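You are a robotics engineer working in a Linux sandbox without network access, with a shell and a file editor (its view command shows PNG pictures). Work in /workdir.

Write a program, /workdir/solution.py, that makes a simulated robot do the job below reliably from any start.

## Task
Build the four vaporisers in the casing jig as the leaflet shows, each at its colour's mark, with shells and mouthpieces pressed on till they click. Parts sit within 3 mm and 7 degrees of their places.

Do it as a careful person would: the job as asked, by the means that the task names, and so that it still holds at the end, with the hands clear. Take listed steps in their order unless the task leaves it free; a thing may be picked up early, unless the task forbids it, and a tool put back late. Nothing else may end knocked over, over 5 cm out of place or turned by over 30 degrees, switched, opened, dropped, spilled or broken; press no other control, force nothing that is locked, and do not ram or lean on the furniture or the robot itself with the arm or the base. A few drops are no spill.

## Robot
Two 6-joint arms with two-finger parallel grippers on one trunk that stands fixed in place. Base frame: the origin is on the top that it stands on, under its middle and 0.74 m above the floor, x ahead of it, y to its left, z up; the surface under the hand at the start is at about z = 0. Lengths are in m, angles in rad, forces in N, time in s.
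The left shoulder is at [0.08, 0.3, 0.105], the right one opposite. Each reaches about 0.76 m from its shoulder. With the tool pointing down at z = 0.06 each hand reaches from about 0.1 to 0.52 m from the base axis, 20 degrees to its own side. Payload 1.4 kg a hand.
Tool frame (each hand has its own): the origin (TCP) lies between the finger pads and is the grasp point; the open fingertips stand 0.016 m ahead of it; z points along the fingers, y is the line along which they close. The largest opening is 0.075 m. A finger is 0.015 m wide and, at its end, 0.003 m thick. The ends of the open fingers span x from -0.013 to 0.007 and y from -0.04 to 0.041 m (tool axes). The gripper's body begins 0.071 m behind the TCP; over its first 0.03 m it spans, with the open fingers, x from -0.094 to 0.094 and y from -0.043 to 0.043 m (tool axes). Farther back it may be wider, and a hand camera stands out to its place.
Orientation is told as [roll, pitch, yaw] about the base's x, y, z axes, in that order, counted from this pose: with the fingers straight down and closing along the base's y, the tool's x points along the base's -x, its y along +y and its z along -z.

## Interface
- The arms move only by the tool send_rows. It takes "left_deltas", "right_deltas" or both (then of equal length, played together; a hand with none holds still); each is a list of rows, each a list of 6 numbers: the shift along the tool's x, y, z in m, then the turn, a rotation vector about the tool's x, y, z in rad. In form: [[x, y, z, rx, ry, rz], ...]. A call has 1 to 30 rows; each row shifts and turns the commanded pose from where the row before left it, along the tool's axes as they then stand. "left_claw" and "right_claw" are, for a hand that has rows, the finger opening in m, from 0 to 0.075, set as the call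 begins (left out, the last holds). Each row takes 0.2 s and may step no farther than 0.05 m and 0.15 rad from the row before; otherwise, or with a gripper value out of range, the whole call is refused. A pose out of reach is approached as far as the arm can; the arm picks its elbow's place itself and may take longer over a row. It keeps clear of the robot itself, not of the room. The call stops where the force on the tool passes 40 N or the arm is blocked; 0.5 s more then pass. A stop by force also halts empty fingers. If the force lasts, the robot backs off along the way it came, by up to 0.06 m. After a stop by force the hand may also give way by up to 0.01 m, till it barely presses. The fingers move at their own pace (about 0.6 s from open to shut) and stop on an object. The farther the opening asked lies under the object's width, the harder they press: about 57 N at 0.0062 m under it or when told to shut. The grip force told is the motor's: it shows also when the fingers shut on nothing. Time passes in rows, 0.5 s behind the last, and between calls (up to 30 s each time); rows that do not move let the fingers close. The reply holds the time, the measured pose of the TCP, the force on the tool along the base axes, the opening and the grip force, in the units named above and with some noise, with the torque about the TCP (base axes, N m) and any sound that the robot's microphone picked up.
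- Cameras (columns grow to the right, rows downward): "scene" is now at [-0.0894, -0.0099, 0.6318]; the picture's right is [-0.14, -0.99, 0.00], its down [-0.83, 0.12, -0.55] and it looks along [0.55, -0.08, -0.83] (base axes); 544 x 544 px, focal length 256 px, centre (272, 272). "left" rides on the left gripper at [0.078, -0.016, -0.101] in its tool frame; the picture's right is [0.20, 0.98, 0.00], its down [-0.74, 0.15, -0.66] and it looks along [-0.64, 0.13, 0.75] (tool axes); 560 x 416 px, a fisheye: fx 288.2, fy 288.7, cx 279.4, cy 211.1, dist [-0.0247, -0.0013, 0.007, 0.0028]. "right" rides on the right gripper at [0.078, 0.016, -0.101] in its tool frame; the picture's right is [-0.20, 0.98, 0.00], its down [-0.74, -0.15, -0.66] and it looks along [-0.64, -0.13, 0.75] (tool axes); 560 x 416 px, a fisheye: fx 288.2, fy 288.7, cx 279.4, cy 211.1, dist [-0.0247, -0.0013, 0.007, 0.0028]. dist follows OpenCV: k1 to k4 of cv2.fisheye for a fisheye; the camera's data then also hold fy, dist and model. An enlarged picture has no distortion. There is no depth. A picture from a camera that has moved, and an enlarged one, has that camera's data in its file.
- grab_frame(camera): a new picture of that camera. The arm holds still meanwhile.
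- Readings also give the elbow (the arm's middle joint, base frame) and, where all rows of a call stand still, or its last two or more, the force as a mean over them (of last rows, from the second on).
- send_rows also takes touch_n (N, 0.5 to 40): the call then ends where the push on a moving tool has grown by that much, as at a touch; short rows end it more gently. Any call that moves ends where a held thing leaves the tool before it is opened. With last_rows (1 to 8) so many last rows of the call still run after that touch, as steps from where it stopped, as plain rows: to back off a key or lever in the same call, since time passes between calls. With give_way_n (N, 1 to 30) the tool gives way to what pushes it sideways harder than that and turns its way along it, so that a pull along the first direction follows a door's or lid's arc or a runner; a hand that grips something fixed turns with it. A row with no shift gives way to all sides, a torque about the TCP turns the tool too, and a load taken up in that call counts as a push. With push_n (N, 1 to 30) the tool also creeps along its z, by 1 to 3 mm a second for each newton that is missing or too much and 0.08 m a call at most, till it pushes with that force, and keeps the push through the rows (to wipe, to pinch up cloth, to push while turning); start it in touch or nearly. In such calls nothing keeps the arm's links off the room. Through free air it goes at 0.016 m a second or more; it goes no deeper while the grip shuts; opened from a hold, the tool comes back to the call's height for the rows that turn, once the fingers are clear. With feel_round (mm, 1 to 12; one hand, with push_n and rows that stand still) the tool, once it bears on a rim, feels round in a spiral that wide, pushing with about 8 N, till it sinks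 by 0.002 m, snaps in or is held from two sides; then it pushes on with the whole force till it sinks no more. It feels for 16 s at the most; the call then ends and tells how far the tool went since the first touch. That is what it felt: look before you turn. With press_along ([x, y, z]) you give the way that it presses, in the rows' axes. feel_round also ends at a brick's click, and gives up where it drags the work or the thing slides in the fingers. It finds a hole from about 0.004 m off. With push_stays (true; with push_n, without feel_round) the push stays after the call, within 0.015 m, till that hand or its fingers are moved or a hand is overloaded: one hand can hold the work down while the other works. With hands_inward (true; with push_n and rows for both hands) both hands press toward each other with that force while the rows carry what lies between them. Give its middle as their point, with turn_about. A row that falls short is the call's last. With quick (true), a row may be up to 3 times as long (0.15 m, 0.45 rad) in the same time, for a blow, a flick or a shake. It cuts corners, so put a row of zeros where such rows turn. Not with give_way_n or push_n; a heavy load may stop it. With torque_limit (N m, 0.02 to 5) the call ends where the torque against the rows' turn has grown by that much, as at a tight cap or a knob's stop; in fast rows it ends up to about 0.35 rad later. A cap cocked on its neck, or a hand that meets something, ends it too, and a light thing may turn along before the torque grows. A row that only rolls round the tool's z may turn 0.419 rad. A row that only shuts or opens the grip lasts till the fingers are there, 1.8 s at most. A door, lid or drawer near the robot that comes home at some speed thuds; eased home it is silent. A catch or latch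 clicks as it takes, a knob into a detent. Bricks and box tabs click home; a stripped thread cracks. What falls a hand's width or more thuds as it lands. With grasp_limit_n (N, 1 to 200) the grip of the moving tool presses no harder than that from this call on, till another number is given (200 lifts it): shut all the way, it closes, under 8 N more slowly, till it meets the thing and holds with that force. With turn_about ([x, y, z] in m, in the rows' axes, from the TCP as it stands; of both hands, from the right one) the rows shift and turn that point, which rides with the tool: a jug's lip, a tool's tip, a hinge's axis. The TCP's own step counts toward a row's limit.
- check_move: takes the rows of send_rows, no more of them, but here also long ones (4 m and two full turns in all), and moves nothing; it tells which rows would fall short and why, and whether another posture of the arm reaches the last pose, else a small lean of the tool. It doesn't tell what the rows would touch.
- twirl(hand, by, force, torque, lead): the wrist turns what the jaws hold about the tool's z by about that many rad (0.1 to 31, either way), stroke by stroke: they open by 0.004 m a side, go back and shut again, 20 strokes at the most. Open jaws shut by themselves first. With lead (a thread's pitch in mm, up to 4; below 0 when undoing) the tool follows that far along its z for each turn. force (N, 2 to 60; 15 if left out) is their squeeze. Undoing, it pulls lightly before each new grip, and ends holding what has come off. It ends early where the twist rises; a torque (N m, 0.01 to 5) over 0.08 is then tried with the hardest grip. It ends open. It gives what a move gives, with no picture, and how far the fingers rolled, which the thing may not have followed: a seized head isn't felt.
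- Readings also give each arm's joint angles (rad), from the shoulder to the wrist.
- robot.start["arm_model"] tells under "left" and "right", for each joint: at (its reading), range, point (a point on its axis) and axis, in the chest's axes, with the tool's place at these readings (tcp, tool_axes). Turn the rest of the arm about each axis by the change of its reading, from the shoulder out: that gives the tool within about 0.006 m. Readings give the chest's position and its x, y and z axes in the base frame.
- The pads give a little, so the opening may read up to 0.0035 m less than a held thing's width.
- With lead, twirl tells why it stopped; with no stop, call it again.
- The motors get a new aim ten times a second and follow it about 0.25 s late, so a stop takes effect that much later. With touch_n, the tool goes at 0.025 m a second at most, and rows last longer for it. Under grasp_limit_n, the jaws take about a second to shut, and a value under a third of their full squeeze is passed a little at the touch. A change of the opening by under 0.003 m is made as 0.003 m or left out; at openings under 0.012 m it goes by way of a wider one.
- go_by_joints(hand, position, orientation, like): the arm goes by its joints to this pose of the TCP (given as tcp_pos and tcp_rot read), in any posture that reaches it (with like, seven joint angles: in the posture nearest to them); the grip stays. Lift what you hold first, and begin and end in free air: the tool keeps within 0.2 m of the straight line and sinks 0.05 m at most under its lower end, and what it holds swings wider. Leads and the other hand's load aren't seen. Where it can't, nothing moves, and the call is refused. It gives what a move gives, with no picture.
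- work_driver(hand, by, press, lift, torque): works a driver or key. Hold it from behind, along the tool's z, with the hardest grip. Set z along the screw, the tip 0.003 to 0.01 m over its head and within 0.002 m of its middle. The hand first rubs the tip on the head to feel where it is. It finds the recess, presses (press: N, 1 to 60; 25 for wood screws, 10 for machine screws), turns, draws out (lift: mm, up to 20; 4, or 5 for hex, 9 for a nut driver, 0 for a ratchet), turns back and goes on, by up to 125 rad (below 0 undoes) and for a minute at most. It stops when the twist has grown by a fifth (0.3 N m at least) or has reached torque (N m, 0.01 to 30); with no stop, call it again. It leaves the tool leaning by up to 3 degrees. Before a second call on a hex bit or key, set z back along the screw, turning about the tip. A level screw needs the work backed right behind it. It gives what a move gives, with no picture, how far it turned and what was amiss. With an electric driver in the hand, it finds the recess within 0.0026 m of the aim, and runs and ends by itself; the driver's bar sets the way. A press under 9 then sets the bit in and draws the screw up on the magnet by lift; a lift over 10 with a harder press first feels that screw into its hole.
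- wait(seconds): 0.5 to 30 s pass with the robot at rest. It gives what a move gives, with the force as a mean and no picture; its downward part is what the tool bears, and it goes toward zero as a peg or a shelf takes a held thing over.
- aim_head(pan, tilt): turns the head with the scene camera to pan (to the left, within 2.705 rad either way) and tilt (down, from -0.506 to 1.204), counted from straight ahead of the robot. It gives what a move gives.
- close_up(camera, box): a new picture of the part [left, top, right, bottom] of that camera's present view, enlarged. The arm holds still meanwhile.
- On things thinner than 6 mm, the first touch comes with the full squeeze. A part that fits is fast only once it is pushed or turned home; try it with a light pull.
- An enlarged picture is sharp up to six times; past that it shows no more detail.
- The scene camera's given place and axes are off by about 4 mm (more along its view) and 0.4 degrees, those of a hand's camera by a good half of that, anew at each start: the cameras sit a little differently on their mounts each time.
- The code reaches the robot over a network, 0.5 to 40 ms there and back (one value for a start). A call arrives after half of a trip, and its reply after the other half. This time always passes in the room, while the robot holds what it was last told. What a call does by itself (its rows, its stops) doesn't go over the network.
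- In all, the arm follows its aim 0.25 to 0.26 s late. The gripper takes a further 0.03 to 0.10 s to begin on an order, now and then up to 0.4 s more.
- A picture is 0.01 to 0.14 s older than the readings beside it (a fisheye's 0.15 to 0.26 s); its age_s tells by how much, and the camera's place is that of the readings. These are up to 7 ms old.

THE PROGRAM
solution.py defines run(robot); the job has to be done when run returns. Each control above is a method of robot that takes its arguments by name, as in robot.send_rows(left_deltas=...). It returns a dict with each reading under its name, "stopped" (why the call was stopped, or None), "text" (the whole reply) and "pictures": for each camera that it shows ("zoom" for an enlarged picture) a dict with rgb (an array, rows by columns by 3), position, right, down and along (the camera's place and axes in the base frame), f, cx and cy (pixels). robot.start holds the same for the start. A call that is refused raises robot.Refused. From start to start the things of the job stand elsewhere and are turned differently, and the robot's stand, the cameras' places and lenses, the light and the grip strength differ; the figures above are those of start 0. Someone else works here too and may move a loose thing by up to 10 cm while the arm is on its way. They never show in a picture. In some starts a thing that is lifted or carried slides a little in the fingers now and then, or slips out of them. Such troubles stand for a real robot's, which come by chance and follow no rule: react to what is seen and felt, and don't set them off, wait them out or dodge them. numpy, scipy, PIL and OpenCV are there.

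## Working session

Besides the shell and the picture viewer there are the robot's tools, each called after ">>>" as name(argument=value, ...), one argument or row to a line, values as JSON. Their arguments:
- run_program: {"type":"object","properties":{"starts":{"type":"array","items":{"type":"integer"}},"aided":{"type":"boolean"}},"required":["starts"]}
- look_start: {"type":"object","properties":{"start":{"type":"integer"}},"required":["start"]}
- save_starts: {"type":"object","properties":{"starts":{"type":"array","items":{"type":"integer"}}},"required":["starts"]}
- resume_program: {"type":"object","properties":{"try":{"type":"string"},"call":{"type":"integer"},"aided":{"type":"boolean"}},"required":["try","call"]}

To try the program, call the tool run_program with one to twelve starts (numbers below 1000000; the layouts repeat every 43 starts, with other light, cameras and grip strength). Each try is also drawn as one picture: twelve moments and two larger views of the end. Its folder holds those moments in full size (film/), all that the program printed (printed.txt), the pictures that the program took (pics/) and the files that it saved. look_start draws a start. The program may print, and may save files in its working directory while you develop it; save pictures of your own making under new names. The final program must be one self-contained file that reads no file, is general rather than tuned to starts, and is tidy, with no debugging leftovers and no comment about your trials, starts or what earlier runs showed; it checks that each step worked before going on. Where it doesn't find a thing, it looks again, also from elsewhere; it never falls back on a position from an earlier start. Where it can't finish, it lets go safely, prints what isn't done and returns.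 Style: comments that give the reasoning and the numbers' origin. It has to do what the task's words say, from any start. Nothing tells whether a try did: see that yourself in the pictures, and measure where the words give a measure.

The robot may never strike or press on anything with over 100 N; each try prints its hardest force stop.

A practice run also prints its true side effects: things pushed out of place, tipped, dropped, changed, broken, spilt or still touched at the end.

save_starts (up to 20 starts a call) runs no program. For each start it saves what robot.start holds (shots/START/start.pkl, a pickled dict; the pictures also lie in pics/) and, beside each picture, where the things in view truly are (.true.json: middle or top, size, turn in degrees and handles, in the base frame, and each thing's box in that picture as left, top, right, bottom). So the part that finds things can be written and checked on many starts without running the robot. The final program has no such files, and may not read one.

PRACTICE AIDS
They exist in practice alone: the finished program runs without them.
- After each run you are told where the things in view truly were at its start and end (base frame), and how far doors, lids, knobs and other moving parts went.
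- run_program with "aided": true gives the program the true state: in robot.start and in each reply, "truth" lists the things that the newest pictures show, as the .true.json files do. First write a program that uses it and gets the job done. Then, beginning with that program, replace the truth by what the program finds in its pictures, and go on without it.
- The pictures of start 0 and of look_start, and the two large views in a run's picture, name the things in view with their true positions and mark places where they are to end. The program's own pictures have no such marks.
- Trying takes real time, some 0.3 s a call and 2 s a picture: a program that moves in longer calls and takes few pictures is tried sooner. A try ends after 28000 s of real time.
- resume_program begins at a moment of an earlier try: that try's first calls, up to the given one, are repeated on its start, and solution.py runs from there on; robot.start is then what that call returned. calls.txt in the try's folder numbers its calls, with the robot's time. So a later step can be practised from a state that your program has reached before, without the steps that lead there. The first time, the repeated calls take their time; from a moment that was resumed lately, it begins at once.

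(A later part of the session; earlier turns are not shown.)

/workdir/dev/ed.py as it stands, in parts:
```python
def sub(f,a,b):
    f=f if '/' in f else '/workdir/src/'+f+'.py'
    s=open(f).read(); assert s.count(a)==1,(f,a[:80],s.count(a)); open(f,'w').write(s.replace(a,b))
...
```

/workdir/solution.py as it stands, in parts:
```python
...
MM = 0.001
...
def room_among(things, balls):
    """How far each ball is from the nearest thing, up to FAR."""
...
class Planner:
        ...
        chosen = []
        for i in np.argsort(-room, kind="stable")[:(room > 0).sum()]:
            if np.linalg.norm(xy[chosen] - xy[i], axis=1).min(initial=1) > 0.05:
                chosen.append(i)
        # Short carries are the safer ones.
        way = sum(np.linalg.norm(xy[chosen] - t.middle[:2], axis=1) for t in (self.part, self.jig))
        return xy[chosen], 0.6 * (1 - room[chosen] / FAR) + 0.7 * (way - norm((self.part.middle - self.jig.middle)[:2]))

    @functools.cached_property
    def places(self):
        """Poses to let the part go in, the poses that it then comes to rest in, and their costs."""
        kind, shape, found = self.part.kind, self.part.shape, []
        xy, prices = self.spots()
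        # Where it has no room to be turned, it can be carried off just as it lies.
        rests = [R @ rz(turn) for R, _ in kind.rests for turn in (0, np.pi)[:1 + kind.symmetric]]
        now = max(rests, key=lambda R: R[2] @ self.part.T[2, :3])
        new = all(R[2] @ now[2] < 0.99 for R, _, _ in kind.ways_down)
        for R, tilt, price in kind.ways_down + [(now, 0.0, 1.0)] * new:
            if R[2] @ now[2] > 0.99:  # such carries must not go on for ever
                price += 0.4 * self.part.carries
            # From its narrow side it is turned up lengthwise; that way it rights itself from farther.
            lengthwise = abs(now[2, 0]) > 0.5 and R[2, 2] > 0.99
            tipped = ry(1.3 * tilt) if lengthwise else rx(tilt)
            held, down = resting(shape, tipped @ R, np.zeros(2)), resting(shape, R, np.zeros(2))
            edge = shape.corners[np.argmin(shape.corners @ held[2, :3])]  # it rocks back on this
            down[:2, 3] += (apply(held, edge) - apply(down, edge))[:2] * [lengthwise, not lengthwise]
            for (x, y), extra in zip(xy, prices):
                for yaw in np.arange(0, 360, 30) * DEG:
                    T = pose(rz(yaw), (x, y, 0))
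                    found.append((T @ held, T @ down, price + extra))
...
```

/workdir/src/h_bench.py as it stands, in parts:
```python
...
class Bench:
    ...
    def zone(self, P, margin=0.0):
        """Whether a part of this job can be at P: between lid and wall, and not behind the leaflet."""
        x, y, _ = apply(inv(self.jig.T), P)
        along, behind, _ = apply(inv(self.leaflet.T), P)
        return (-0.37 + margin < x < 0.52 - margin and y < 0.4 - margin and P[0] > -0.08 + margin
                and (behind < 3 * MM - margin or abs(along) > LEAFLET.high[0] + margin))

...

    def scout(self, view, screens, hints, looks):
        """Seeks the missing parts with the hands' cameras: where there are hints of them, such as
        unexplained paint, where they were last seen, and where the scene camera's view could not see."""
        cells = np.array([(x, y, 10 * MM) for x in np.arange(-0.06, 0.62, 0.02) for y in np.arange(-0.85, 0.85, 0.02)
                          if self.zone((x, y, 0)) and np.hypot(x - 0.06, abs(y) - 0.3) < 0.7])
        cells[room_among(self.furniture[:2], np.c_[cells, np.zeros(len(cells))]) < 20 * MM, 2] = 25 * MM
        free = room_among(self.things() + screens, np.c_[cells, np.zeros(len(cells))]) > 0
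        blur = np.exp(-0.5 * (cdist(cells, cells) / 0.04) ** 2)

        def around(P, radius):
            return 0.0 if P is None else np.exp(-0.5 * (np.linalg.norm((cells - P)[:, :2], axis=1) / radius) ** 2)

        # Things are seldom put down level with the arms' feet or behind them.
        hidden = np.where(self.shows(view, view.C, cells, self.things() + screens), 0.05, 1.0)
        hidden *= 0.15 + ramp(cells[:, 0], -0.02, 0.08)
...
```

```bash
cd /workdir && grep -n "unseen" src/*.py && cat src/e_find.py
```

```text
src/c_parts.py:179:        self.unseen = 1.0  # for each cell of the bench, the odds that it was overlooked there since then
src/c_parts.py:185:        self.last_seen, self.T, self.unseen = self.middle if where is None else where, None, 1.0
src/e_find.py:72:    for z, unseen in ((BAND, 0.0), (LENGTH - BAND, 0.3)):
src/e_find.py:76:        coloured.append(paints_of(view.sample(uv[None]))[0, :, shell.paint].mean() if len(uv) > 7 else unseen)
src/h_bench.py:316:            weights = free * sum(part.unseen * (hidden * (1 + 5 * around(part.last_seen, 0.12))
src/h_bench.py:321:                part.unseen = part.unseen * fade
src/h_bench.py:335:                part.unseen = part.unseen * np.where(seen, 0.15, 1)
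from c_parts import *  # DEV
from d_view import *  # DEV


def find_jig(view):
    """The jig's pose from a picture of the bench, or None."""
    cell = 3 * MM
    x, y = np.meshgrid(np.arange(0.1, 0.5, cell), np.arange(-0.55, 0.55, cell), indexing="ij")
    uv = view.pixels(np.stack([x, y, np.full_like(x, 6 * MM)], -1))
    flat = paints_of(view.sample(uv)) * view.inside(uv)[..., None]
    best = (0, None)
    for yaw in np.arange(-120, -59, 3) * DEG:
        score = 0
        for k, colour in enumerate(COLOURS):
            for paint, across, size in ((colour, -30, (3, 9)), (BLACK, 16, (2, 12)), (BLACK, -16, (2, 12))):
                d = rz(yaw) @ [(k - 1.5) * 62 * MM, across * MM, 0] / cell
                mean = cv2.blur(flat[..., paint], size[::-1])
                moved = cv2.warpAffine(mean, np.float32([[1, 0, -d[1]], [0, 1, -d[0]]]), mean.shape[::-1])
                score = score + moved * (1 if paint == colour else 0.25)
        at = np.unravel_index(score.argmax(), score.shape)
        best = max(best, (score[at], (x[at], y[at], yaw)), key=lambda b: b[0])
    if best[0] < 2.2:
        return None
    x, y, yaw = best[1]
    return pose(rz(yaw), (x, y, 0))


def locate(view, shape, guess, prior, others=(), slack=3 * MM, fine=True):
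    """A Fit with poses and covariance in the world's frame; its result is in `world`."""
    back = inv(view.C)
    R = turn6(back[:3, :3])
    task = view, shape, back @ guess, R @ prior @ R.T, [(o.shape, back @ o.T) for o in others], slack
    fit = best_fit(*task) if fine else Fit(*task, fine=False)
    fit.world = view.C @ fit.T
    return fit


def in_sight(lens, C, P, things, margin=4):
    """Which points a camera at pose C has in its picture, with none of the things before them."""
    back = inv(C)
    P = apply(back, P)
    rays, depth = unit(P), np.linalg.norm(P, axis=1)
    seen = lens.inside(lens.project(P), margin) & (P[:, 2] > 0.03)
    for thing in things:
        near = np.flatnonzero(seen & (np.linalg.norm(np.cross(rays, apply(back, thing.middle)), axis=1) < thing.shape.radius))
        if len(near):
            seen[near] = thing.shape.hit(back @ thing.T, rays[near])[0] > depth[near] - 2 * MM
    return seen


def facing(view, core, fit, others):
    """How well a fit has the core's battery on the right side. Turned by half, a core has much the
    same outline, but its blue is then wrong over 0.2 to 0.45 of the battery's area."""
    back, battery = inv(view.C), Shape([p for p in core.shape.pieces if p.paint == BLUE])
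    P = apply(fit.T, battery.corners)
    uv = view.project(P)
    margin = 0.25 * np.ptp(uv, axis=0).max()
    grid = np.stack(np.meshgrid(*np.linspace(uv.min(0) - margin, uv.max(0) + margin, 50).T), -1)
    rays, free = view.rays(grid.reshape(-1, 2)), view.inside(grid).ravel()
    depth, piece = core.shape.hit(fit.T, rays)
    drawn = np.isfinite(depth) & (core.shape.paints[piece] == BLUE)
    for other in others:
        behind = np.inf if BLUE in other.shape.paints else norm(P.mean(0))
        free &= other.shape.hit(back @ other.T, rays)[0] >= np.minimum(depth, behind)
    wrong = np.abs(paints_of(view.sample(grid))[..., BLUE].ravel() - drawn)[free].sum()
    return 0.5 * fit.sharpness - wrong / max(np.isfinite(battery.hit(fit.T, rays)[0]).sum(), 1)


def band_wrong(view, shell, T, others):
    """Whether a shell shows its colour where pose T has the white band, and less so near its other end."""
    coloured = []
    for z, unseen in ((BAND, 0.0), (LENGTH - BAND, 0.3)):
        corners = ring(z, *BODY)
        P = apply(T, along_edges(corners, np.roll(corners, 1, 0), 2 * MM)[0])
        uv = view.pixels(P[in_sight(view, view.C, P, others + [Thing(shell.name, shell.shape, T)])])
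        coloured.append(paints_of(view.sample(uv[None]))[0, :, shell.paint].mean() if len(uv) > 7 else unseen)
    dev.say("   band %.2f %.2f" % tuple(coloured))  # DEV
    return coloured[0] > coloured[1] + 0.3


def shows_through(view, shape, fit, behind, others):
    """The share of a thing's edges that are seen although the fitted shape should hide them."""
    back = inv(view.C)
    lines = Outline(view, behind.shape, back @ behind.T, [(t.shape, back @ t.T) for t in others if t is not behind], 900)
    if len(lines) == 0:
        return 0.0
    hidden = np.all([np.isfinite(shape.hit(fit.T, view.rays(lines.uv + k * lines.normal))[0]) for k in (-6, 6)], axis=0)
    return (lines.search(2)[1][hidden] > 0.35).sum() / max(hidden.sum(), 10)


NEAREST = 20 * MM  # nothing nearer to a camera is drawn


def draw(canvas, view, shape, T, step, corner=(0, 0), label=None):
    """Paints a shape at world pose T into a picture shrunk `step` times, far pieces first."""
    M = inv(view.C) @ T
    eye = inv(M)[:3, 3]
    for piece in sorted(shape.pieces, key=lambda p: -(abs(eye[2] - np.clip(eye[2], *p.span))
                                                      + 0.01 * norm(eye - p.middle))):
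        P = apply(M, piece.corners) - (0, 0, NEAREST)
        A, B = P[P[:, 2] > 0][:, None], P[P[:, 2] <= 0]
        if len(A):  # what lies behind the camera is cut off
            P = np.vstack([A[:, 0], (A + (B - A) * A[..., 2:] / (A - B)[..., 2:]).reshape(-1, 3)]) + (0, 0, NEAREST)
            uv = (view.project(P) + 0.5) / step - 0.5 - corner
            hull = cv2.convexHull(np.clip(uv * 16, -1e6, 1e6).astype(np.int32))
            cv2.fillConvexPoly(canvas, hull, int(piece.paint if label is None else label), cv2.LINE_8, 4)


def resting(shape, R, xy, floor=0.0):
    """The pose with turn R that has its middle over xy and its lowest corner on the floor."""
    return pose(R, (*(xy - (R @ shape.centre)[:2]), floor - (shape.corners @ R[2]).min()))


class Search:
    """Looks for parts in a view, by what they would add to a drawing of the things known.

    Each patch of paint that the drawing lacks is compared with every way a missing part
    can lie. The best few are fitted to the edges, and the one that explains most is kept.
    `flat` things lie under parts; `screens` may hide them; `zone` tells where parts can be.
    With `askew`, parts may also lean on something, as they do after a fall.
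    """

    SUITS = 2.45  # a part in plain view suits the picture by about 3.4, a false one by less than this

    def __init__(self, view, flat, screens, zone, distance, askew=False):
        self.view, self.flat, self.screens, self.zone, self.askew = view, list(flat), list(screens), zone, askew
        self.step = max(1, round(1.3 * MM * view.f[0] / distance))
        self.paints = view.paint_map(self.step)
        self.parts, self.labels = [], None

    def floor(self, P):
        """What a part at P most likely stands on: the jig's plate or the bench."""
        x, y, _ = apply(inv(self.flat[0].T), P)
        return PLATE * MM * (JIG.low[0] < x < JIG.high[0] and JIG.low[1] < y < JIG.high[1])

    def gains(self):
        """For each paint, what a pixel gains by being drawn in it instead of as it is."""
        view, size = self.view, self.paints.shape[:2]
        labels, front, blind = (np.zeros(size, np.uint8) for _ in range(3))
        for thing in self.flat + sorted(self.parts, key=lambda t: -norm(t.middle - view.C[:3, 3])):
            draw(labels, view, thing.shape, thing.T, self.step)
        for things, canvas in ((self.parts, front), (self.screens, blind)):
            for thing in things:
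                draw(canvas, view, thing.shape, thing.T, self.step, label=1)
        self.labels = labels[..., None]
        gain = self.paints[..., :LIGHT] - np.take_along_axis(self.paints, self.labels, 2)
        # Where a known part is drawn, a new one may as well lie behind it.
        gain[front > 0] = np.maximum(gain[front > 0], -0.15)
        gain[blind > 0] = np.minimum(gain[blind > 0], 0) * 0.3
        return gain

    def patches(self, gain, paint):
        """Box, area and place of each unexplained patch of a paint."""
        mask = cv2.morphologyEx((gain[..., paint] > 0.5).astype(np.uint8), cv2.MORPH_OPEN, np.ones((3, 3)))
        _, _, stats, centres = cv2.connectedComponentsWithStats(mask)
        for (x, y, w, h, area), centre in zip(stats[1:], centres[1:]):
            P = self.view.on_plane((centre + 0.5) * self.step - 0.5, 15 * MM)
            pixel = norm(P - self.view.C[:3, 3]) * self.step / self.view.f[0]
            if 50 < area * (pixel / MM) ** 2 < 9000 and self.zone(P):
                yield (x, y, w, h), area, P

    def template(self, shape, T):
        """A small drawing of the shape, and where its corner lies."""
        uv = (self.view.pixels(apply(T, shape.corners)) + 0.5) / self.step - 0.5
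        corner = np.floor(uv.min(0)).astype(int) - 3
        size = np.minimum(np.ceil(uv.max(0)).astype(int) + 4 - corner, 400)
        canvas = np.zeros(size[::-1], np.uint8)
        draw(canvas, self.view, shape, T, self.step, corner)
        return canvas, corner

    @staticmethod
    def window(gain, corner, size):
        out = np.zeros((size[1], size[0], gain.shape[2]), np.float32)
        low, high = np.maximum(corner, 0), np.minimum(corner + size, gain.shape[1::-1])
        if (high > low).all():
            (a, b), (c, d) = low - corner, high - corner
            out[b:d, a:c] = gain[low[1]:high[1], low[0]:high[0]]
        return out

    def scores(self, gain, part, canvas, low, size):
        """The gain of a drawing at each place in a window, less the same paint just outside it."""
        area = self.window(gain, low, size)
        rim = cv2.dilate((canvas > 0).astype(np.uint8), np.ones((5, 5))) > (canvas > 0)
        layers = [(np.maximum(area[..., part.paint], 0), -0.6 * rim)]
        layers += [(area[..., p], canvas == p) for p in set(part.shape.paints)]
        return sum(cv2.matchTemplate(np.ascontiguousarray(a), b.astype(np.float32), cv2.TM_CCORR) for a, b in layers)

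    def guesses(self, gain, part, paint, box, area):
        """The best place and heading for each way the part can lie on a patch of one of its paints."""
        view, shape = self.view, part.shape
        centre = (np.array(box[:2]) + np.array(box[2:]) / 2) * self.step
        leans = [rx(0)] + [turn(a * DEG) for turn in (rx, ry) for a in (22, -22) if self.askew and part.kind is not CORE]
        for lean, (rest, usual) in itertools.product(leans, part.kind.rests):
            rest = lean @ rest
            half = part.kind.symmetric and abs(rest[2, 2]) > 0.99
            height = resting(shape, rest, np.zeros(2))[2, 3] + (rest @ shape.centre)[2]
            floor = self.floor(view.on_plane(centre, height))
            height += floor
            xy = view.on_plane(centre, height)[:2]
            found = []
            for yaw in np.arange(0, 180 if half else 360, 15) * DEG:
                T = resting(shape, rz(yaw) @ rest, xy, floor)
                canvas, corner = self.template(shape, T)
                v, u = np.nonzero(canvas == paint)
                if not 0 < len(u) <= 5 * area:
                    continue
                # Slide it so that this paint covers the patch, or any piece of a larger one.
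                play = np.abs(np.array(box[2:]) - (np.ptp(u), np.ptp(v))) // 2 + 4
                low = np.array(box[:2]) + np.array(box[2:]) // 2 - ((u.min() + u.max()) // 2, (v.min() + v.max()) // 2) - play
                scores = self.scores(gain, part, canvas, low, 2 * play + canvas.shape[::-1])
                _, score, _, at = cv2.minMaxLoc(scores)
                moved = view.on_plane(centre + (low + at - corner) * self.step, height)[:2]
                found.append((score * (0.9 + 0.1 * usual), yaw, usual, resting(shape, rz(yaw) @ rest, moved, floor)))
            found.sort(key=lambda f: -f[0])
            other = [f for f in found if abs(wrap(f[1] - found[0][1], np.pi if half else 2 * np.pi)) > 50 * DEG]
            for score, _, usual, T in found[:1] + other[:1]:
                yield score, part, usual, T

    def shading(self, shape, T, canvas, corner):
        """Correlation of the picture's lightness with the rule that tops are light and hollows dark."""
        v, u = np.nonzero(canvas)
        uv = np.stack([u, v], 1) + corner
        uv = uv[((uv >= 0) & (uv < self.paints.shape[1::-1])).all(1)][::max(1, len(uv) // 400)]
        rays = self.view.rays((uv + 0.5) * self.step - 0.5)
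        M = inv(self.view.C) @ T
        depth, piece = shape.hit(M, rays)
        use = np.isfinite(depth) & (shape.paints[piece] == shape.paints[0])
        if use.sum() < 20:
            return 0.0
        P = apply(inv(M), rays[use] * depth[use, None])
        normals = np.stack([shape.distance(P + 1e-5 * e) - shape.distance(P - 1e-5 * e) for e in np.eye(3)], 1)
        model = np.where([shape.pieces[i].dark for i in piece[use]], -0.6, unit(normals) @ T[2, :3])
        light = self.paints[uv[use, 1], uv[use, 0], LIGHT]
        model, light = model - model.mean(), light - light.mean()
        return float(model @ light / np.sqrt((model @ model + 0.02 * len(P)) * (light @ light + 0.005 * len(P))))

    def judge(self, gain, part, usual, T):
        """Fits a guess to the edges. Returns how likely it is beside other readings, how well it
        suits the picture, and its pose."""
        near = [t for t in self.flat + self.parts + self.screens
                if t in self.screens or norm(t.middle - T[:3, 3]) < t.shape.radius + 0.15]
        loose = 10 if self.askew else 7 if part.kind is CORE and T[2, 2] < 0.9 else 0.7
        prior = spread([4, 4, loose * 0.6], [loose, loose, 10])
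        if self.askew:  # it may lie on top of something, and so be nearer than it was thought
            sight = np.r_[unit(T[:3, 3] - self.view.C[:3, 3]) * 8 * MM, 0, 0, 0]
            prior += np.outer(sight, sight)
        fit = locate(self.view, part.shape, T, prior, near, 4 * MM, fine=False)
        canvas, corner = self.template(part.shape, fit.world)
        size = np.array(canvas.shape[::-1])
        score = float(self.scores(gain, part, canvas, corner, size)[0, 0])
        stands_out = (canvas > 0) & (canvas != self.window(self.labels, corner, size)[..., 0])
        if score < 0.2 * max(stands_out.sum(), 10) or not self.zone(apply(fit.world, part.shape.centre)):
            return -np.inf, 0.0, T
        lowest = apply(fit.world, part.shape.corners)[:, 2].min()
        if lowest < 0:  # it only seems smaller than it is
            sight = fit.world[:3, 3] - self.view.C[:3, 3]
            fit.world = shift(*sight * -lowest / min(sight[2], -0.05)) @ fit.world
        match = np.take_along_axis(self.window(self.paints, corner, size), canvas[..., None], 2)[canvas > 0].mean()
        back = inv(self.view.C)
        lines = Outline(self.view, part.shape, fit.T, [(t.shape, back @ t.T) for t in near], 150, plain=True)
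        creases = lines.search(1)[1][lines.sign == 0] if len(lines) else []
        suits = (match + fit.support + (np.mean(creases) if len(creases) > 8 else 0.4)
                 + self.shading(part.shape, fit.world, canvas, corner))
        if 1.9 < suits < self.SUITS:  # odd light spoils paint and shading, but no false part has such sharp edges
            fine = locate(self.view, part.shape, fit.world, spread(2, 2), near, 2 * MM)
            suits += 0.55 * (fine.sharpness > 0.5 and fine.evidence > 40)
        self.last = np.round([match, fit.support, np.mean(creases) if len(creases) > 8 else 0.4, suits], 2)  # DEV
        area = score * (self.step * norm(fit.T[:3, 3]) / self.view.f[0] / MM) ** 2
        return np.log(area) + suits + 0.5 * fit.sharpness + 0.7 * usual, suits, fit.world

    def options(self, gain, paint, parts, readings):
        """The readings of a paint's patches as one of these parts that suit the picture."""
        kinds = {part.kind: part for part in parts}
        for box, area, _ in self.patches(gain, paint):
            key = (paint, *box, area, paint == parts[0].paint)
            if key not in readings:
                guesses = sorted((g for p in kinds.values() for g in self.guesses(gain, p, paint, box, area)),
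                                 key=lambda g: -g[0])
                readings[key] = [(*self.judge(gain, *g[1:]), g[1].kind) for g in guesses[:8]
                                 if g[0] > max(0.62 * guesses[0][0], 0.2 * area)]
            yield from ((likely, T, kinds[kind], key) for likely, suits, T, kind in readings[key]
                        if kind in kinds and suits > self.SUITS)

    def run(self, missing, known=()):
        """Gives each missing part that is seen its pose; returns those parts."""
        self.parts, missing, readings, found = list(known), list(missing), {}, []
        while missing:
            gain, cores = self.gains(), [part for part in missing if part.kind is CORE]
            options = [option for paint in {part.paint for part in missing}
                       for option in self.options(gain, paint, [p for p in missing if p.paint == paint], readings)]
            if cores and not options:  # before the white leaflet, a core shows only by its battery or its board
                options = [option for paint in (BLUE, BLACK) for option in self.options(gain, paint, cores, readings)]
            if not options:
                break
            _, T, part, key = max(options, key=lambda option: option[0])
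            loose = self.askew or abs(T[2, 2]) < 0.9  # on a rounded side it can rest at many angles
            part.T, part.doubt = T, spread([2.5, 2.5, 2], 5) if loose else spread([2.5, 2.5, 0.7], [1, 1, 5])
            readings[key] = []
            missing.remove(part)
            self.parts.append(part)
            found.append(part)
            # Readings of other patches that this part has just explained are void.
            for key, old in list(readings.items()):
                if any(norm(apply(r[2], r[3].centre) - part.middle) < 0.06 for r in old):
                    del readings[key]
        return found
```

```bash
cd /workdir && cat src/f_arm.py
```

```text
from e_find import *  # DEV

# ---------------------------------------------------------------------------
# The arms. Links and ranges are those of robot.start["arm_model"]; all six joints
# stand at zero with the arm straight up, and functions take stacks of postures.
# ---------------------------------------------------------------------------
AXES = (2, 1, 1, 1, 0, 2)
LINKS = np.array([(0, 0, 0), (20, 0, 0), (0, 0, 264), (-60, 0, 245), (0, 0, 73.9), (0, 0, 0)]) * MM
FLANGE = shift(44 * MM, 0, 166.4 * MM)
KINK = np.arctan2(60, 245)  # the elbow's angle when the arm is stretched
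# Each range is cut short of its stop, and the elbow's of the stretched arm.
# They are the right arm's; the left one swings as far the other way.
LOWEST = np.array([-2.5, -1.45, KINK + 0.25, -1.5, -1.42, -2.0])
HIGHEST = np.array([2.95, 1.95, 2.98, 1.5, 1.42, 2.0])
PARKED = np.array([0, -0.45, 1.3, 0.9, 0, 0])  # folded high over its own foot
# Rough weights (link, place along it in m, kg): only the way they bend the joints counts.
WEIGHTS = ((1, 0.13, 1.2), (2, 0.13, 1.0), (3, 0.05, 0.45), (4, 0.0, 0.4), (5, 0.07, 0.7))
REACH = np.array([0.4, 0.45, 0.35, 0.26, 0.24, 0.13])  # about how far a radian of each joint moves the hand
WIDE = 75 * MM
EMPTY = 3 * MM  # the thinnest thing held, a squeezed seal, keeps the jaws 6 mm apart


class Trouble(Exception):
    """A step went wrong in a way that a new look at the bench may mend."""


class Barred(Trouble):
    """The robot will not take a posture; nothing has moved."""


def link_frames(foot, Q):
    """The pose of each link and, last, of the tool."""
    frames, T = [], foot
    for j, axis in enumerate(AXES):
        a, b = (axis + 1) % 3, (axis + 2) % 3
        M = np.zeros(Q.shape[:-1] + (4, 4)) + shift(*LINKS[j])
        M[..., a, a] = M[..., b, b] = np.cos(Q[..., j])
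        M[..., b, a] = np.sin(Q[..., j])
        M[..., a, b] = -M[..., b, a]
        T = T @ M
        frames.append(T)
    return frames + [T @ FLANGE]


def joints_for(foot, T):
    """The joint angles that put the tool at T; NaN where it is too far."""
    T = inv(foot) @ T
    R = T[..., :3, :3]
    wrist = T[..., :3, 3] - R @ FLANGE[:3, 3]
    swing = np.arctan2(wrist[..., 1], wrist[..., 0])
    c, s = np.cos(swing)[..., None], np.sin(swing)[..., None]
    outward, across = c * R[..., 0, :] + s * R[..., 1, :], c * R[..., 1, :] - s * R[..., 0, :]
    pitch = (np.arctan2(outward[..., 2], R[..., 2, 2]) + 1) % (2 * np.pi) - 1
    x = np.hypot(wrist[..., 0], wrist[..., 1]) - LINKS[1, 0] - LINKS[4, 2] * np.sin(pitch)
    z = wrist[..., 2] - LINKS[4, 2] * np.cos(pitch)
    upper, fore = LINKS[2, 2], norm(LINKS[3])
    cosine = (x * x + z * z - upper ** 2 - fore ** 2) / (2 * upper * fore)
    bend = np.arccos(np.where(np.abs(cosine) <= 1, cosine, np.nan))
    shoulder = np.arctan2(x, z) - np.arctan2(fore * np.sin(bend), upper + fore * np.cos(bend))
    return np.stack([swing, shoulder, bend + KINK, pitch - shoulder - bend - KINK,
                     -np.arcsin(np.clip(across[..., 2], -1, 1)), np.arctan2(across[..., 0], across[..., 1])], -1)


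def gravity_torques(Q):
    """What the arm's weight puts on the four middle joints (N m)."""
    frames = link_frames(np.eye(4), Q)
    torques = np.zeros(Q.shape[:-1] + (4,))
    for link, along, mass in WEIGHTS:
        for j in range(1, min(link, 4) + 1):
            lever = frames[link][..., :3, 3] + along * frames[link][..., :3, 2] - frames[j][..., :3, 3]
            axis = frames[j][..., :3, AXES[j]]
            torques[..., j - 1] += 9.81 * mass * (lever[..., 0] * axis[..., 1] - lever[..., 1] * axis[..., 0])
    return torques


def levers(frames, P):
    """For each joint, the torque that a unit of force at point P puts on it, as a row."""
    return np.stack([np.cross(F[..., :3, axis], P - F[..., :3, 3]) for F, axis in zip(frames, AXES)], -2)


def between(A, B, step, turn=0.1):
    """Poses on the straight way from A to B, without A."""
    d = gap(A, B)
    n = max(1, int(np.ceil(max(norm(d[:3]) / step, norm(d[3:]) / turn))))
    return [nudge(A, d * k / n) for k in range(1, n + 1)]


class Arm:
    """One arm, with what its camera has taught about where its readings are wrong.

    `errors` holds the nudge of the foot (6), the joints' offsets (6), the give of the four
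    middle joints under the arm's weight (4) and the nudge of the camera on its mount (6);
    `doubt` is their covariance. Postures and poses are true ones unless called readings.
    """

    # The offsets give the 2 to 6 degrees that the hand is said to be off; most of it is in the wrist.
    DOUBT = np.diag(np.r_[np.array([6, 6, 3]) * MM, np.array([0.4, 0.4, 0.6, 1, 1, 1.2, 3, 3, 3]) * DEG,
                          np.array([0.04, 0.04, 0.2, 0.5]) * DEG, [2.5 * MM] * 3, [0.3 * DEG] * 3] ** 2)
    GIVE = np.array([0.05, 0.05, 0.35, 0.9]) * DEG  # per N m, seen as the camera's sag over many postures
    # N m per rad: from the force read against the command's lead, with the fingers on the bench.
    STIFFNESS = np.array([300, 260, 300, 13, 13, 10])
    REST = spread(0.7, 0.2)  # what this model leaves unexplained

    def __init__(self, robot, hand):
        self.robot, self.hand, self.reply = robot, hand, robot.start
        self.side = 1 if hand == "left" else -1
        self.errors, self.doubt = np.r_[np.zeros(12), self.GIVE, np.zeros(6)], self.DOUBT.copy()
        self.read_foot = shift(0.06, 0.3 * self.side, 0.105)
        picture = robot.start["pictures"][hand]
        self.gains = white_balance(picture["rgb"])
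        self.lens = View(picture, self.gains)
        self.told_mount = inv(self.reading) @ self.lens.C
        self.aim = self.reading  # the commanded pose, by dead reckoning
        self.free_lead = np.zeros(6)
        self.opening = WIDE
        self.held = None  # the part in the fingers
        self.gripped = self.in_hand = None  # its pose in the tool's frame, as it was gripped and as it was seen
        self.seen_well = 0.0  # how sharply it was seen so
        self.sounds, self.calibrated = [], False
        self.barred = np.zeros((0, 6))  # postures that the robot would not take

    def read(self, name):
        return self.reply[f"{self.hand}_{name}"]

    @property
    def reading(self):
        roll, pitch, yaw = self.read("tcp_rot")
        return pose(rz(yaw) @ ry(pitch) @ rx(roll) @ DOWN, self.read("tcp_pos"))

    @property
    def force(self):
        return np.array(self.reply.get(f"{self.hand}_mean force", self.read("ft_force")))

    @property
    def leans(self):
        """Whether the hand, or by the robot's word a link, bears on something. In free air the force reads under 5 N."""
        return norm(self.force) > 9 or "leant on" in self.reply["text"]

    @property
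    def foot(self):
        return nudge(self.read_foot, self.errors[:6])

    @property
    def mount(self):
        return nudge(self.told_mount, self.errors[16:])

    @property
    def posture(self):
        Q = joints_for(self.read_foot, self.reading)
        return Q + self.bend(Q, self.errors)

    @property
    def tool(self):
        return link_frames(self.foot, self.posture)[-1]

    @property
    def load(self):
        """The shape of the held part. The pads give by 1.3 mm under the full grip of about 52 N."""
        if self.held.kind is SEAL:
            width = self.read("gripper_width") + (0.4 + 0.017 * self.read("grasp_force")) * MM
            return squeezed_seal(int(np.abs(self.gripped[1, :2]).argmax()), round(width, 4))
        return self.held.shape

    @property
    def carried(self):
        """The pose of the held part."""
        return self.tool @ self.in_hand

    @staticmethod
    def bend(Q, errors):
        """True joint angles less their readings."""
        bend = np.zeros(Q.shape) + errors[6:12]
        bend[..., 1:5] += errors[12:16] * gravity_torques(Q)
        return bend

    def camera(self, errors=None, Q=None):
        """The camera's pose, at the present or other joint readings."""
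        errors = self.errors if errors is None else errors
        Q = joints_for(self.read_foot, self.reading) if Q is None else Q
        tool = link_frames(nudge(self.read_foot, errors[:6]), Q + self.bend(Q, errors))[-1]
        return tool @ nudge(self.told_mount, errors[16:])

    def as_read(self, Q):
        return Q - self.bend(Q - self.bend(Q, self.errors), self.errors)

    def from_barred(self, Q):
        """How far postures are from the nearest barred one, counted as at the hand."""
        return np.linalg.norm((Q[..., None, :] - self.barred) * REACH, axis=-1).min(-1, initial=1.0)

    def strain(self, Q):
        """0 for an easy posture, 1 or more at the ends of the joints' ranges, inf beyond them.
        With elbow and wrist folded tight, or with the arm right across the front of the pole, there
        is little room to mend a mishap."""
        near = (0.5 * ramp(Q[..., 2] + Q[..., 3], 3.35, 3.8) + ramp(-self.side * Q[..., 0], 1.3, 1.65)
                + 2 * ramp(-self.from_barred(Q), -0.08, -0.02))
        Q = (Q - self.errors[6:12]) * [-self.side, 1, 1, 1, 1, 1]
        spare = np.minimum(Q - LOWEST, HIGHEST - Q).min(-1)
        return np.where(spare > 0, ramp(-spare, -0.25, 0) ** 2 + near, np.inf)

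    # -- Moving ---------------------------------------------------------------

    def rows(self, poses):
        """The argument of a call that takes the command through these poses."""
        steps = [inv(A) @ B for A, B in zip([self.aim, *poses], poses)]
        return {f"{self.hand}_deltas": [[float(x) for x in (*D[:3, 3], *rotvec(D[:3, :3]))] for D in steps]}

    def refuses(self, path, then):
        """Asks the robot whether it would go along a path and then to a few more postures; the first
        that it would not take is barred."""
        Q = np.vstack([path[::-(len(path) // 25 + 1)][::-1], *then])
        text = self.robot.check_move(**self.rows(link_frames(self.read_foot, self.as_read(Q))[-1]))["text"]
        short = re.search(r"short: row (\d+)", text)
        if short:
            dev.say("   ?", text[:200], len(Q))  # DEV
            self.barred = np.vstack([self.barred, Q[int(short[1]) - 1]])
        return bool(short)

    def send(self, poses, opening=None, retreat=True, **options):
        """Commands the poses one per row; returns why the arm stopped short, or None."""
        if opening is not None:
            self.opening = float(np.clip(opening, 0, WIDE))
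            options[f"{self.hand}_claw"] = self.opening
        origin = self.aim
        for first in range(0, len(poses), 30):
            start, chunk = self.aim, poses[first:first + 30]
            self.reply = self.robot.send_rows(**self.rows(chunk), **options)
            self.aim, text = chunk[-1], self.reply["text"]
            self.sounds += [word for word in ("snap", "click", "thud") if word in text]
            dev.reply(self)  # DEV
            short = re.search(r"out of reach.*?row (\d+)", text)
            why = self.reply["stopped"] or (short and "out of reach")
            if why and "row's line" in text:
                way = gap(start, self.aim)
                share = (self.reading - start)[:3, 3] @ way[:3] / (way[:3] @ way[:3] + 1e-12)
                self.aim = nudge(start, way * min(share, 1))
            elif why or "push_n" in options:
                self.aim = self.reading
            if self.held and ("left the tool" in text or self.read("gripper_width") < EMPTY):
                part, self.held = self.held, None
                part.lose(apply(self.tool @ self.in_hand, part.shape.centre))
                raise Trouble(f"the {part.name} slipped out of the {self.hand} hand")
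            if short and retreat:  # that posture is barred, and two rows back there is room to go round it
                row = first + int(short[1]) - 1
                Q = joints_for(self.read_foot, np.array([poses[row], self.reading]))
                Q = Q[np.isnan(Q[0]).any() * 1]
                self.barred = np.vstack([self.barred, Q + self.bend(Q, self.errors)])
                way = [self.aim, *[origin, *poses][max(row - 1, 0):row + 1][::-1]]
                self.send([T for A, B in zip(way, way[1:]) for T in between(A, B, 0.03)], retreat=False)
            if why:
                return why
        return None

    def stay(self, rows=1, opening=None, **options):
        return self.send([self.aim] * rows, opening, **options)

    def follow(self, path, opening=None):
        """Goes through true postures, one per row."""
        lag = gap(self.aim, self.reading)
        if norm(lag[:3]) > 4 * MM or norm(lag[3:]) > 1.5 * DEG:  # more than friction explains
            self.aim = self.reading
        poses = [self.aim]
        for T in link_frames(self.read_foot, self.as_read(np.array(path)))[-1]:
            poses += between(poses[-1], T, 0.049, 0.148)
        why = self.send(poses[1:] + poses[-1:], opening)
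        if not why and norm(self.force) > 12:  # a long move leaves more friction in the reading
            why, self.barred = "it leans on something", np.vstack([self.barred, self.posture])
            self.send(poses[-2:-5:-1])
        if why:
            raise Trouble(f"the {self.hand} arm stopped on its way: {why}")

    def reading_for(self, T):
        Q = joints_for(self.foot, T)
        if np.isnan(Q).any():
            raise Trouble(f"the {self.hand} arm is too short")
        return link_frames(self.read_foot, self.as_read(Q))[-1]

    def line(self, *stops, start=None, step=12 * MM, opening=None, rest=0, **options):
        """Goes straight from stop to stop. The command keeps its present lead over the tool, which
        counts as being at `start` if that is given: so it does not pull at what guides it."""
        poses, start = [self.aim], self.reading if start is None else self.reading_for(start)
        for T in stops:
            poses += between(poses[-1], nudge(self.aim, gap(start, self.reading_for(T))), step)
        return self.send(poses[1:] + poses[-1:] * rest, opening, **options)

    def bear(self, point, newtons):
        """Presses down harder on a point by so much, without pushing it sideways.

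        Each joint is a spring, so its command has to lead by its torque over its stiffness.
        """
        Q = joints_for(self.read_foot, self.reading)
        torques = -newtons * levers(link_frames(self.foot, self.posture), point)[:, 2]
        lead = gap(self.reading, link_frames(self.read_foot, Q + torques / self.STIFFNESS)[-1])
        poses = between(self.aim, nudge(self.aim, lead), 2 * MM)
        return self.send(poses + poses[-1:])

    def ease(self):
        """Takes the push off: the command goes back to the lead that it had in free air."""
        return self.send(between(self.aim, nudge(self.reading, self.free_lead), 4 * MM))

    def sink(self, T, depths, limit=3.5):
        """From pose T, goes down to each depth in turn till it meets something; True if it has.

        The arm gives by about 4 N for each mm, so short steps keep the touch gentle. The robot's
        own stop at a touch is fooled by the joints' friction, and shifts the hand sideways.
        """
        for above, depth in zip([0, *depths], depths):
            guard = dict(touch_n=12) if depth - above > 4 * MM else {}
            why = self.line(shift(z=-depth) @ T, start=shift(z=-above) @ T, step=5 * MM if guard else 1.3 * MM, **guard)
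            dev.say("      sink %.1f" % (depth / MM), dev.six(gap(T, self.tool)), self.force)  # DEV
            if why or self.force[2] > limit:
                return True
        return False

    def settle(self, T, near=0.5 * MM):
        """Friction leaves each move off by about 0.5 mm, at random: tries again till it is near.
        Returns why the arm stopped short, or None."""
        for _ in range(3):
            off = gap(self.tool, T) * [1, 1, 0.6, 1, 1, 1]
            if (norm(off[:3]) < near and norm(off[3:]) < 0.7 * DEG) or self.leans:
                break
            if why := self.line(T):
                return why
        self.free_lead = gap(self.reading, self.aim)
        return None

    # -- Looking --------------------------------------------------------------

    def look(self, points=None, margin=0.0):
        """A picture that holds the points with a margin, enlarged if they allow it."""
        C, side = self.camera(), np.inf
        if points is not None:
            P = apply(inv(C), points)
            uv = self.lens.project(P)
            side = max(np.ptp(uv, axis=0).max() + 2 * margin * self.lens.f[0] / norm(P.mean(0)), 100)
        if side > self.lens.size.min():
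            picture = self.robot.grab_frame(camera=self.hand)["pictures"][self.hand]
        else:
            low = np.clip((uv.min(0) + uv.max(0) - side) / 2, 0, self.lens.size - side)
            box = [float(x) for x in (*low, *(low + side))]
            picture = self.robot.close_up(camera=self.hand, box=box)["pictures"]["zoom"]
        self.gains = white_balance(picture["rgb"], self.gains)
        return View(picture, self.gains, C)

    def screens(self):
        """The fingers and what they hold, as things that hide others from the camera."""
        things = [Thing("fingers", fingers_shape(round(self.read("gripper_width"), 4)), self.tool)]
        return things + ([Thing("load", self.load, self.carried)] if self.held else [])

    def slopes(self, seen):
        """How a pose in the camera's frame, seen(errors), changes with each of the errors."""
        now = seen(self.errors)
        return np.stack([gap(now, seen(self.errors + 1e-5 * e)) for e in np.eye(len(self.errors))], 1) / 1e-5

    def learn(self, slopes, prior, guess, fit):
        """A Kalman step on the errors, from a fit that began at guess +- prior."""
        lever = self.doubt @ slopes.T
        self.errors = self.errors + lever @ np.linalg.solve(prior, gap(guess, fit.T))
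        self.doubt = self.doubt - lever @ np.linalg.solve(np.eye(6) + fit.info @ prior, fit.info) @ lever.T
        self.doubt = (self.doubt + self.doubt.T) / 2
        self.doubt[:16, :16] += 5e-4 * self.DOUBT[:16, :16]  # never grow too sure of a rough model

    def learn_mount(self):
        """Finds the camera's place on the hand from the fingers' outline; True if that worked."""
        fingers = self.screens()[0]
        view = self.look(apply(fingers.T, np.vstack([p.corners for p in fingers.shape.pieces[1::3]])), 22 * MM)
        slopes = self.slopes(lambda errors: inv(nudge(self.told_mount, errors[16:])))
        guess, prior = inv(self.mount), slopes @ self.doubt @ slopes.T + spread(0.2, 0.1)
        slack = 1.5 * MM + 3 * np.sqrt(prior[0, 0])
        fit = Fit(view, fingers.shape, guess, prior, slack=slack)
        dev.fit(view, fit, "fingers")  # DEV
        if fit.support > 0.6:
            self.learn(slopes, prior, guess, fit)
        return fit.support > 0.6

    def find(self, view, shape, T, doubt, others, trust=0.65):
        """Fits a thing that is believed at T +- doubt, and learns from it if the fit is good.

        The result's `world` is where this arm has to go to meet the thing, its own errors
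        included, and `doubt` the covariance of that.
        """
        Q = joints_for(self.read_foot, self.reading)
        slopes = self.slopes(lambda errors: inv(self.camera(errors, Q)) @ T)
        back = inv(self.camera())
        R = turn6(back[:3, :3])
        guess, prior = back @ T, slopes @ self.doubt @ slopes.T + self.REST + R @ doubt @ R.T
        slack = 1.5 * MM + 2.5 * np.sqrt(prior[0, 0] + prior[1, 1])
        others = [(o.shape, back @ o.T) for o in list(others) + self.screens()]
        fit = best_fit(view, shape, guess, prior, others, slack)
        off = gap(guess, fit.T)
        fit.surprise = float(np.sqrt(off @ np.linalg.solve(prior, off)))
        if fit.support > trust and fit.count > 40 and fit.surprise < 5:
            self.learn(slopes, prior, guess, fit)
        view.C = self.camera()
        fit.world = view.C @ fit.T
        fit.doubt = R.T @ np.linalg.inv(fit.info + np.linalg.inv(prior)) @ R
        return fit
```

```bash
cd /workdir && cat dev/ed.py && python3 - <<'E'
import sys; sys.path.insert(0,'dev')
from ed import *
sub('h_bench','''    def scout(self, view, screens, hints, looks):
        """Seeks the missing parts with the hands' cameras: where there are hints of them, such as
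        unexplained paint, where they were last seen, and where the scene camera's view could not see."""
        cells = np.array([(x, y, 10 * MM) for x in np.arange(-0.06, 0.62, 0.02) for y in np.arange(-0.85, 0.85, 0.02)
                          if self.zone((x, y, 0)) and np.hypot(x - 0.06, abs(y) - 0.3) < 0.7])
        cells[room_among(self.furniture[:2], np.c_[cells, np.zeros(len(cells))]) < 20 * MM, 2] = 25 * MM
        free =''','''    @functools.cached_property
    def cells(self):
        """Points all over the bench within the arms' reach, at the height of a part that lies there.
        They are laid out only once, since each missing part keeps a record for each of them."""
        cells = np.array([(x, y, 10 * MM) for x in np.arange(-0.06, 0.62, 0.02) for y in np.arange(-0.85, 0.85, 0.02)
                          if self.zone((x, y, 0)) and np.hypot(x - 0.06, abs(y) - 0.3) < 0.7])
        cells[room_among(self.furniture[:2], np.c_[cells, np.zeros(len(cells))]) < 20 * MM, 2] = 25 * MM
        return cells

    def scout(self, view, screens, hints, looks):
        """Seeks the missing parts with the hands' cameras: where there are hints of them, such as
        unexplained paint, where they were last seen, and where the scene camera's view could not see."""
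        cells = self.cells
        free =''')
E
sed -n 165,189p src/c_parts.py; grep -n "cells" src/h_bench.py | head -30; cp dev/stub.py solution.py
```

```text
def sub(f,a,b):
    f=f if '/' in f else '/workdir/src/'+f+'.py'
    s=open(f).read(); assert s.count(a)==1,(f,a[:80],s.count(a)); open(f,'w').write(s.replace(a,b))
def cut(f,a,b,new):
    """replace from the start of a up to (not including) b"""
    f=f if '/' in f else '/workdir/src/'+f+'.py'
    s=open(f).read(); assert s.count(a)==1,(f,a[:80],s.count(a)); i=s.index(a); j=s.index(b,i+1) if b else len(s); open(f,'w').write(s[:i]+new+s[j:])

    @property
    def middle(self):
        return apply(self.T, self.shape.centre)


class Part(Thing):
    """A part of the job. T is None while it is not known where it is."""

    def __init__(self, kind, colour):
        self.kind, self.paint = kind, colour if kind.coloured else WHITE
        super().__init__(f"{COLOURS[colour]} {kind.name}" if kind.coloured else kind.name, kind.shapes[self.paint], None)
        self.doubt = None  # the covariance of T
        self.last_seen = None  # where it was when it was lost
        self.unseen = 1.0  # for each cell of the bench, the odds that it was overlooked there since then
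        self.failed = []  # the (arm, grip) pairs that went wrong
        self.carries = 0  # how often it has been set down
        self.clicked = False

    def lose(self, where=None):
        self.last_seen, self.T, self.unseen = self.middle if where is None else where, None, 1.0


def new_parts():
    return [Part(kind, colour) for kind in STEPS for colour in COLOURS]
297:    def cells(self):
300:        cells = np.array([(x, y, 10 * MM) for x in np.arange(-0.06, 0.62, 0.02) for y in np.arange(-0.85, 0.85, 0.02)
302:        cells[room_among(self.furniture[:2], np.c_[cells, np.zeros(len(cells))]) < 20 * MM, 2] = 25 * MM
303:        return cells
308:        cells = self.cells
309:        free = room_among(self.things() + screens, np.c_[cells, np.zeros(len(cells))]) > 0
310:        blur = np.exp(-0.5 * (cdist(cells, cells) / 0.04) ** 2)
313:            return 0.0 if P is None else np.exp(-0.5 * (np.linalg.norm((cells - P)[:, :2], axis=1) / radius) ** 2)
316:        hidden = np.where(self.shows(view, view.C, cells, self.things() + screens), 0.05, 1.0)
317:        hidden *= 0.15 + ramp(cells[:, 0], -0.02, 0.08)
325:            point = cells[(blur @ weights).argmax()]
329:            arm = self.go_and_see(point, (0.21, 0.3), cells[close], weights[close],
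333:            view, screens = arm.look(cells[close], 15 * MM), self.robot_screens() + arm.screens()
340:            seen = close & self.shows(view, view.C, cells, self.things() + screens, 30)
```

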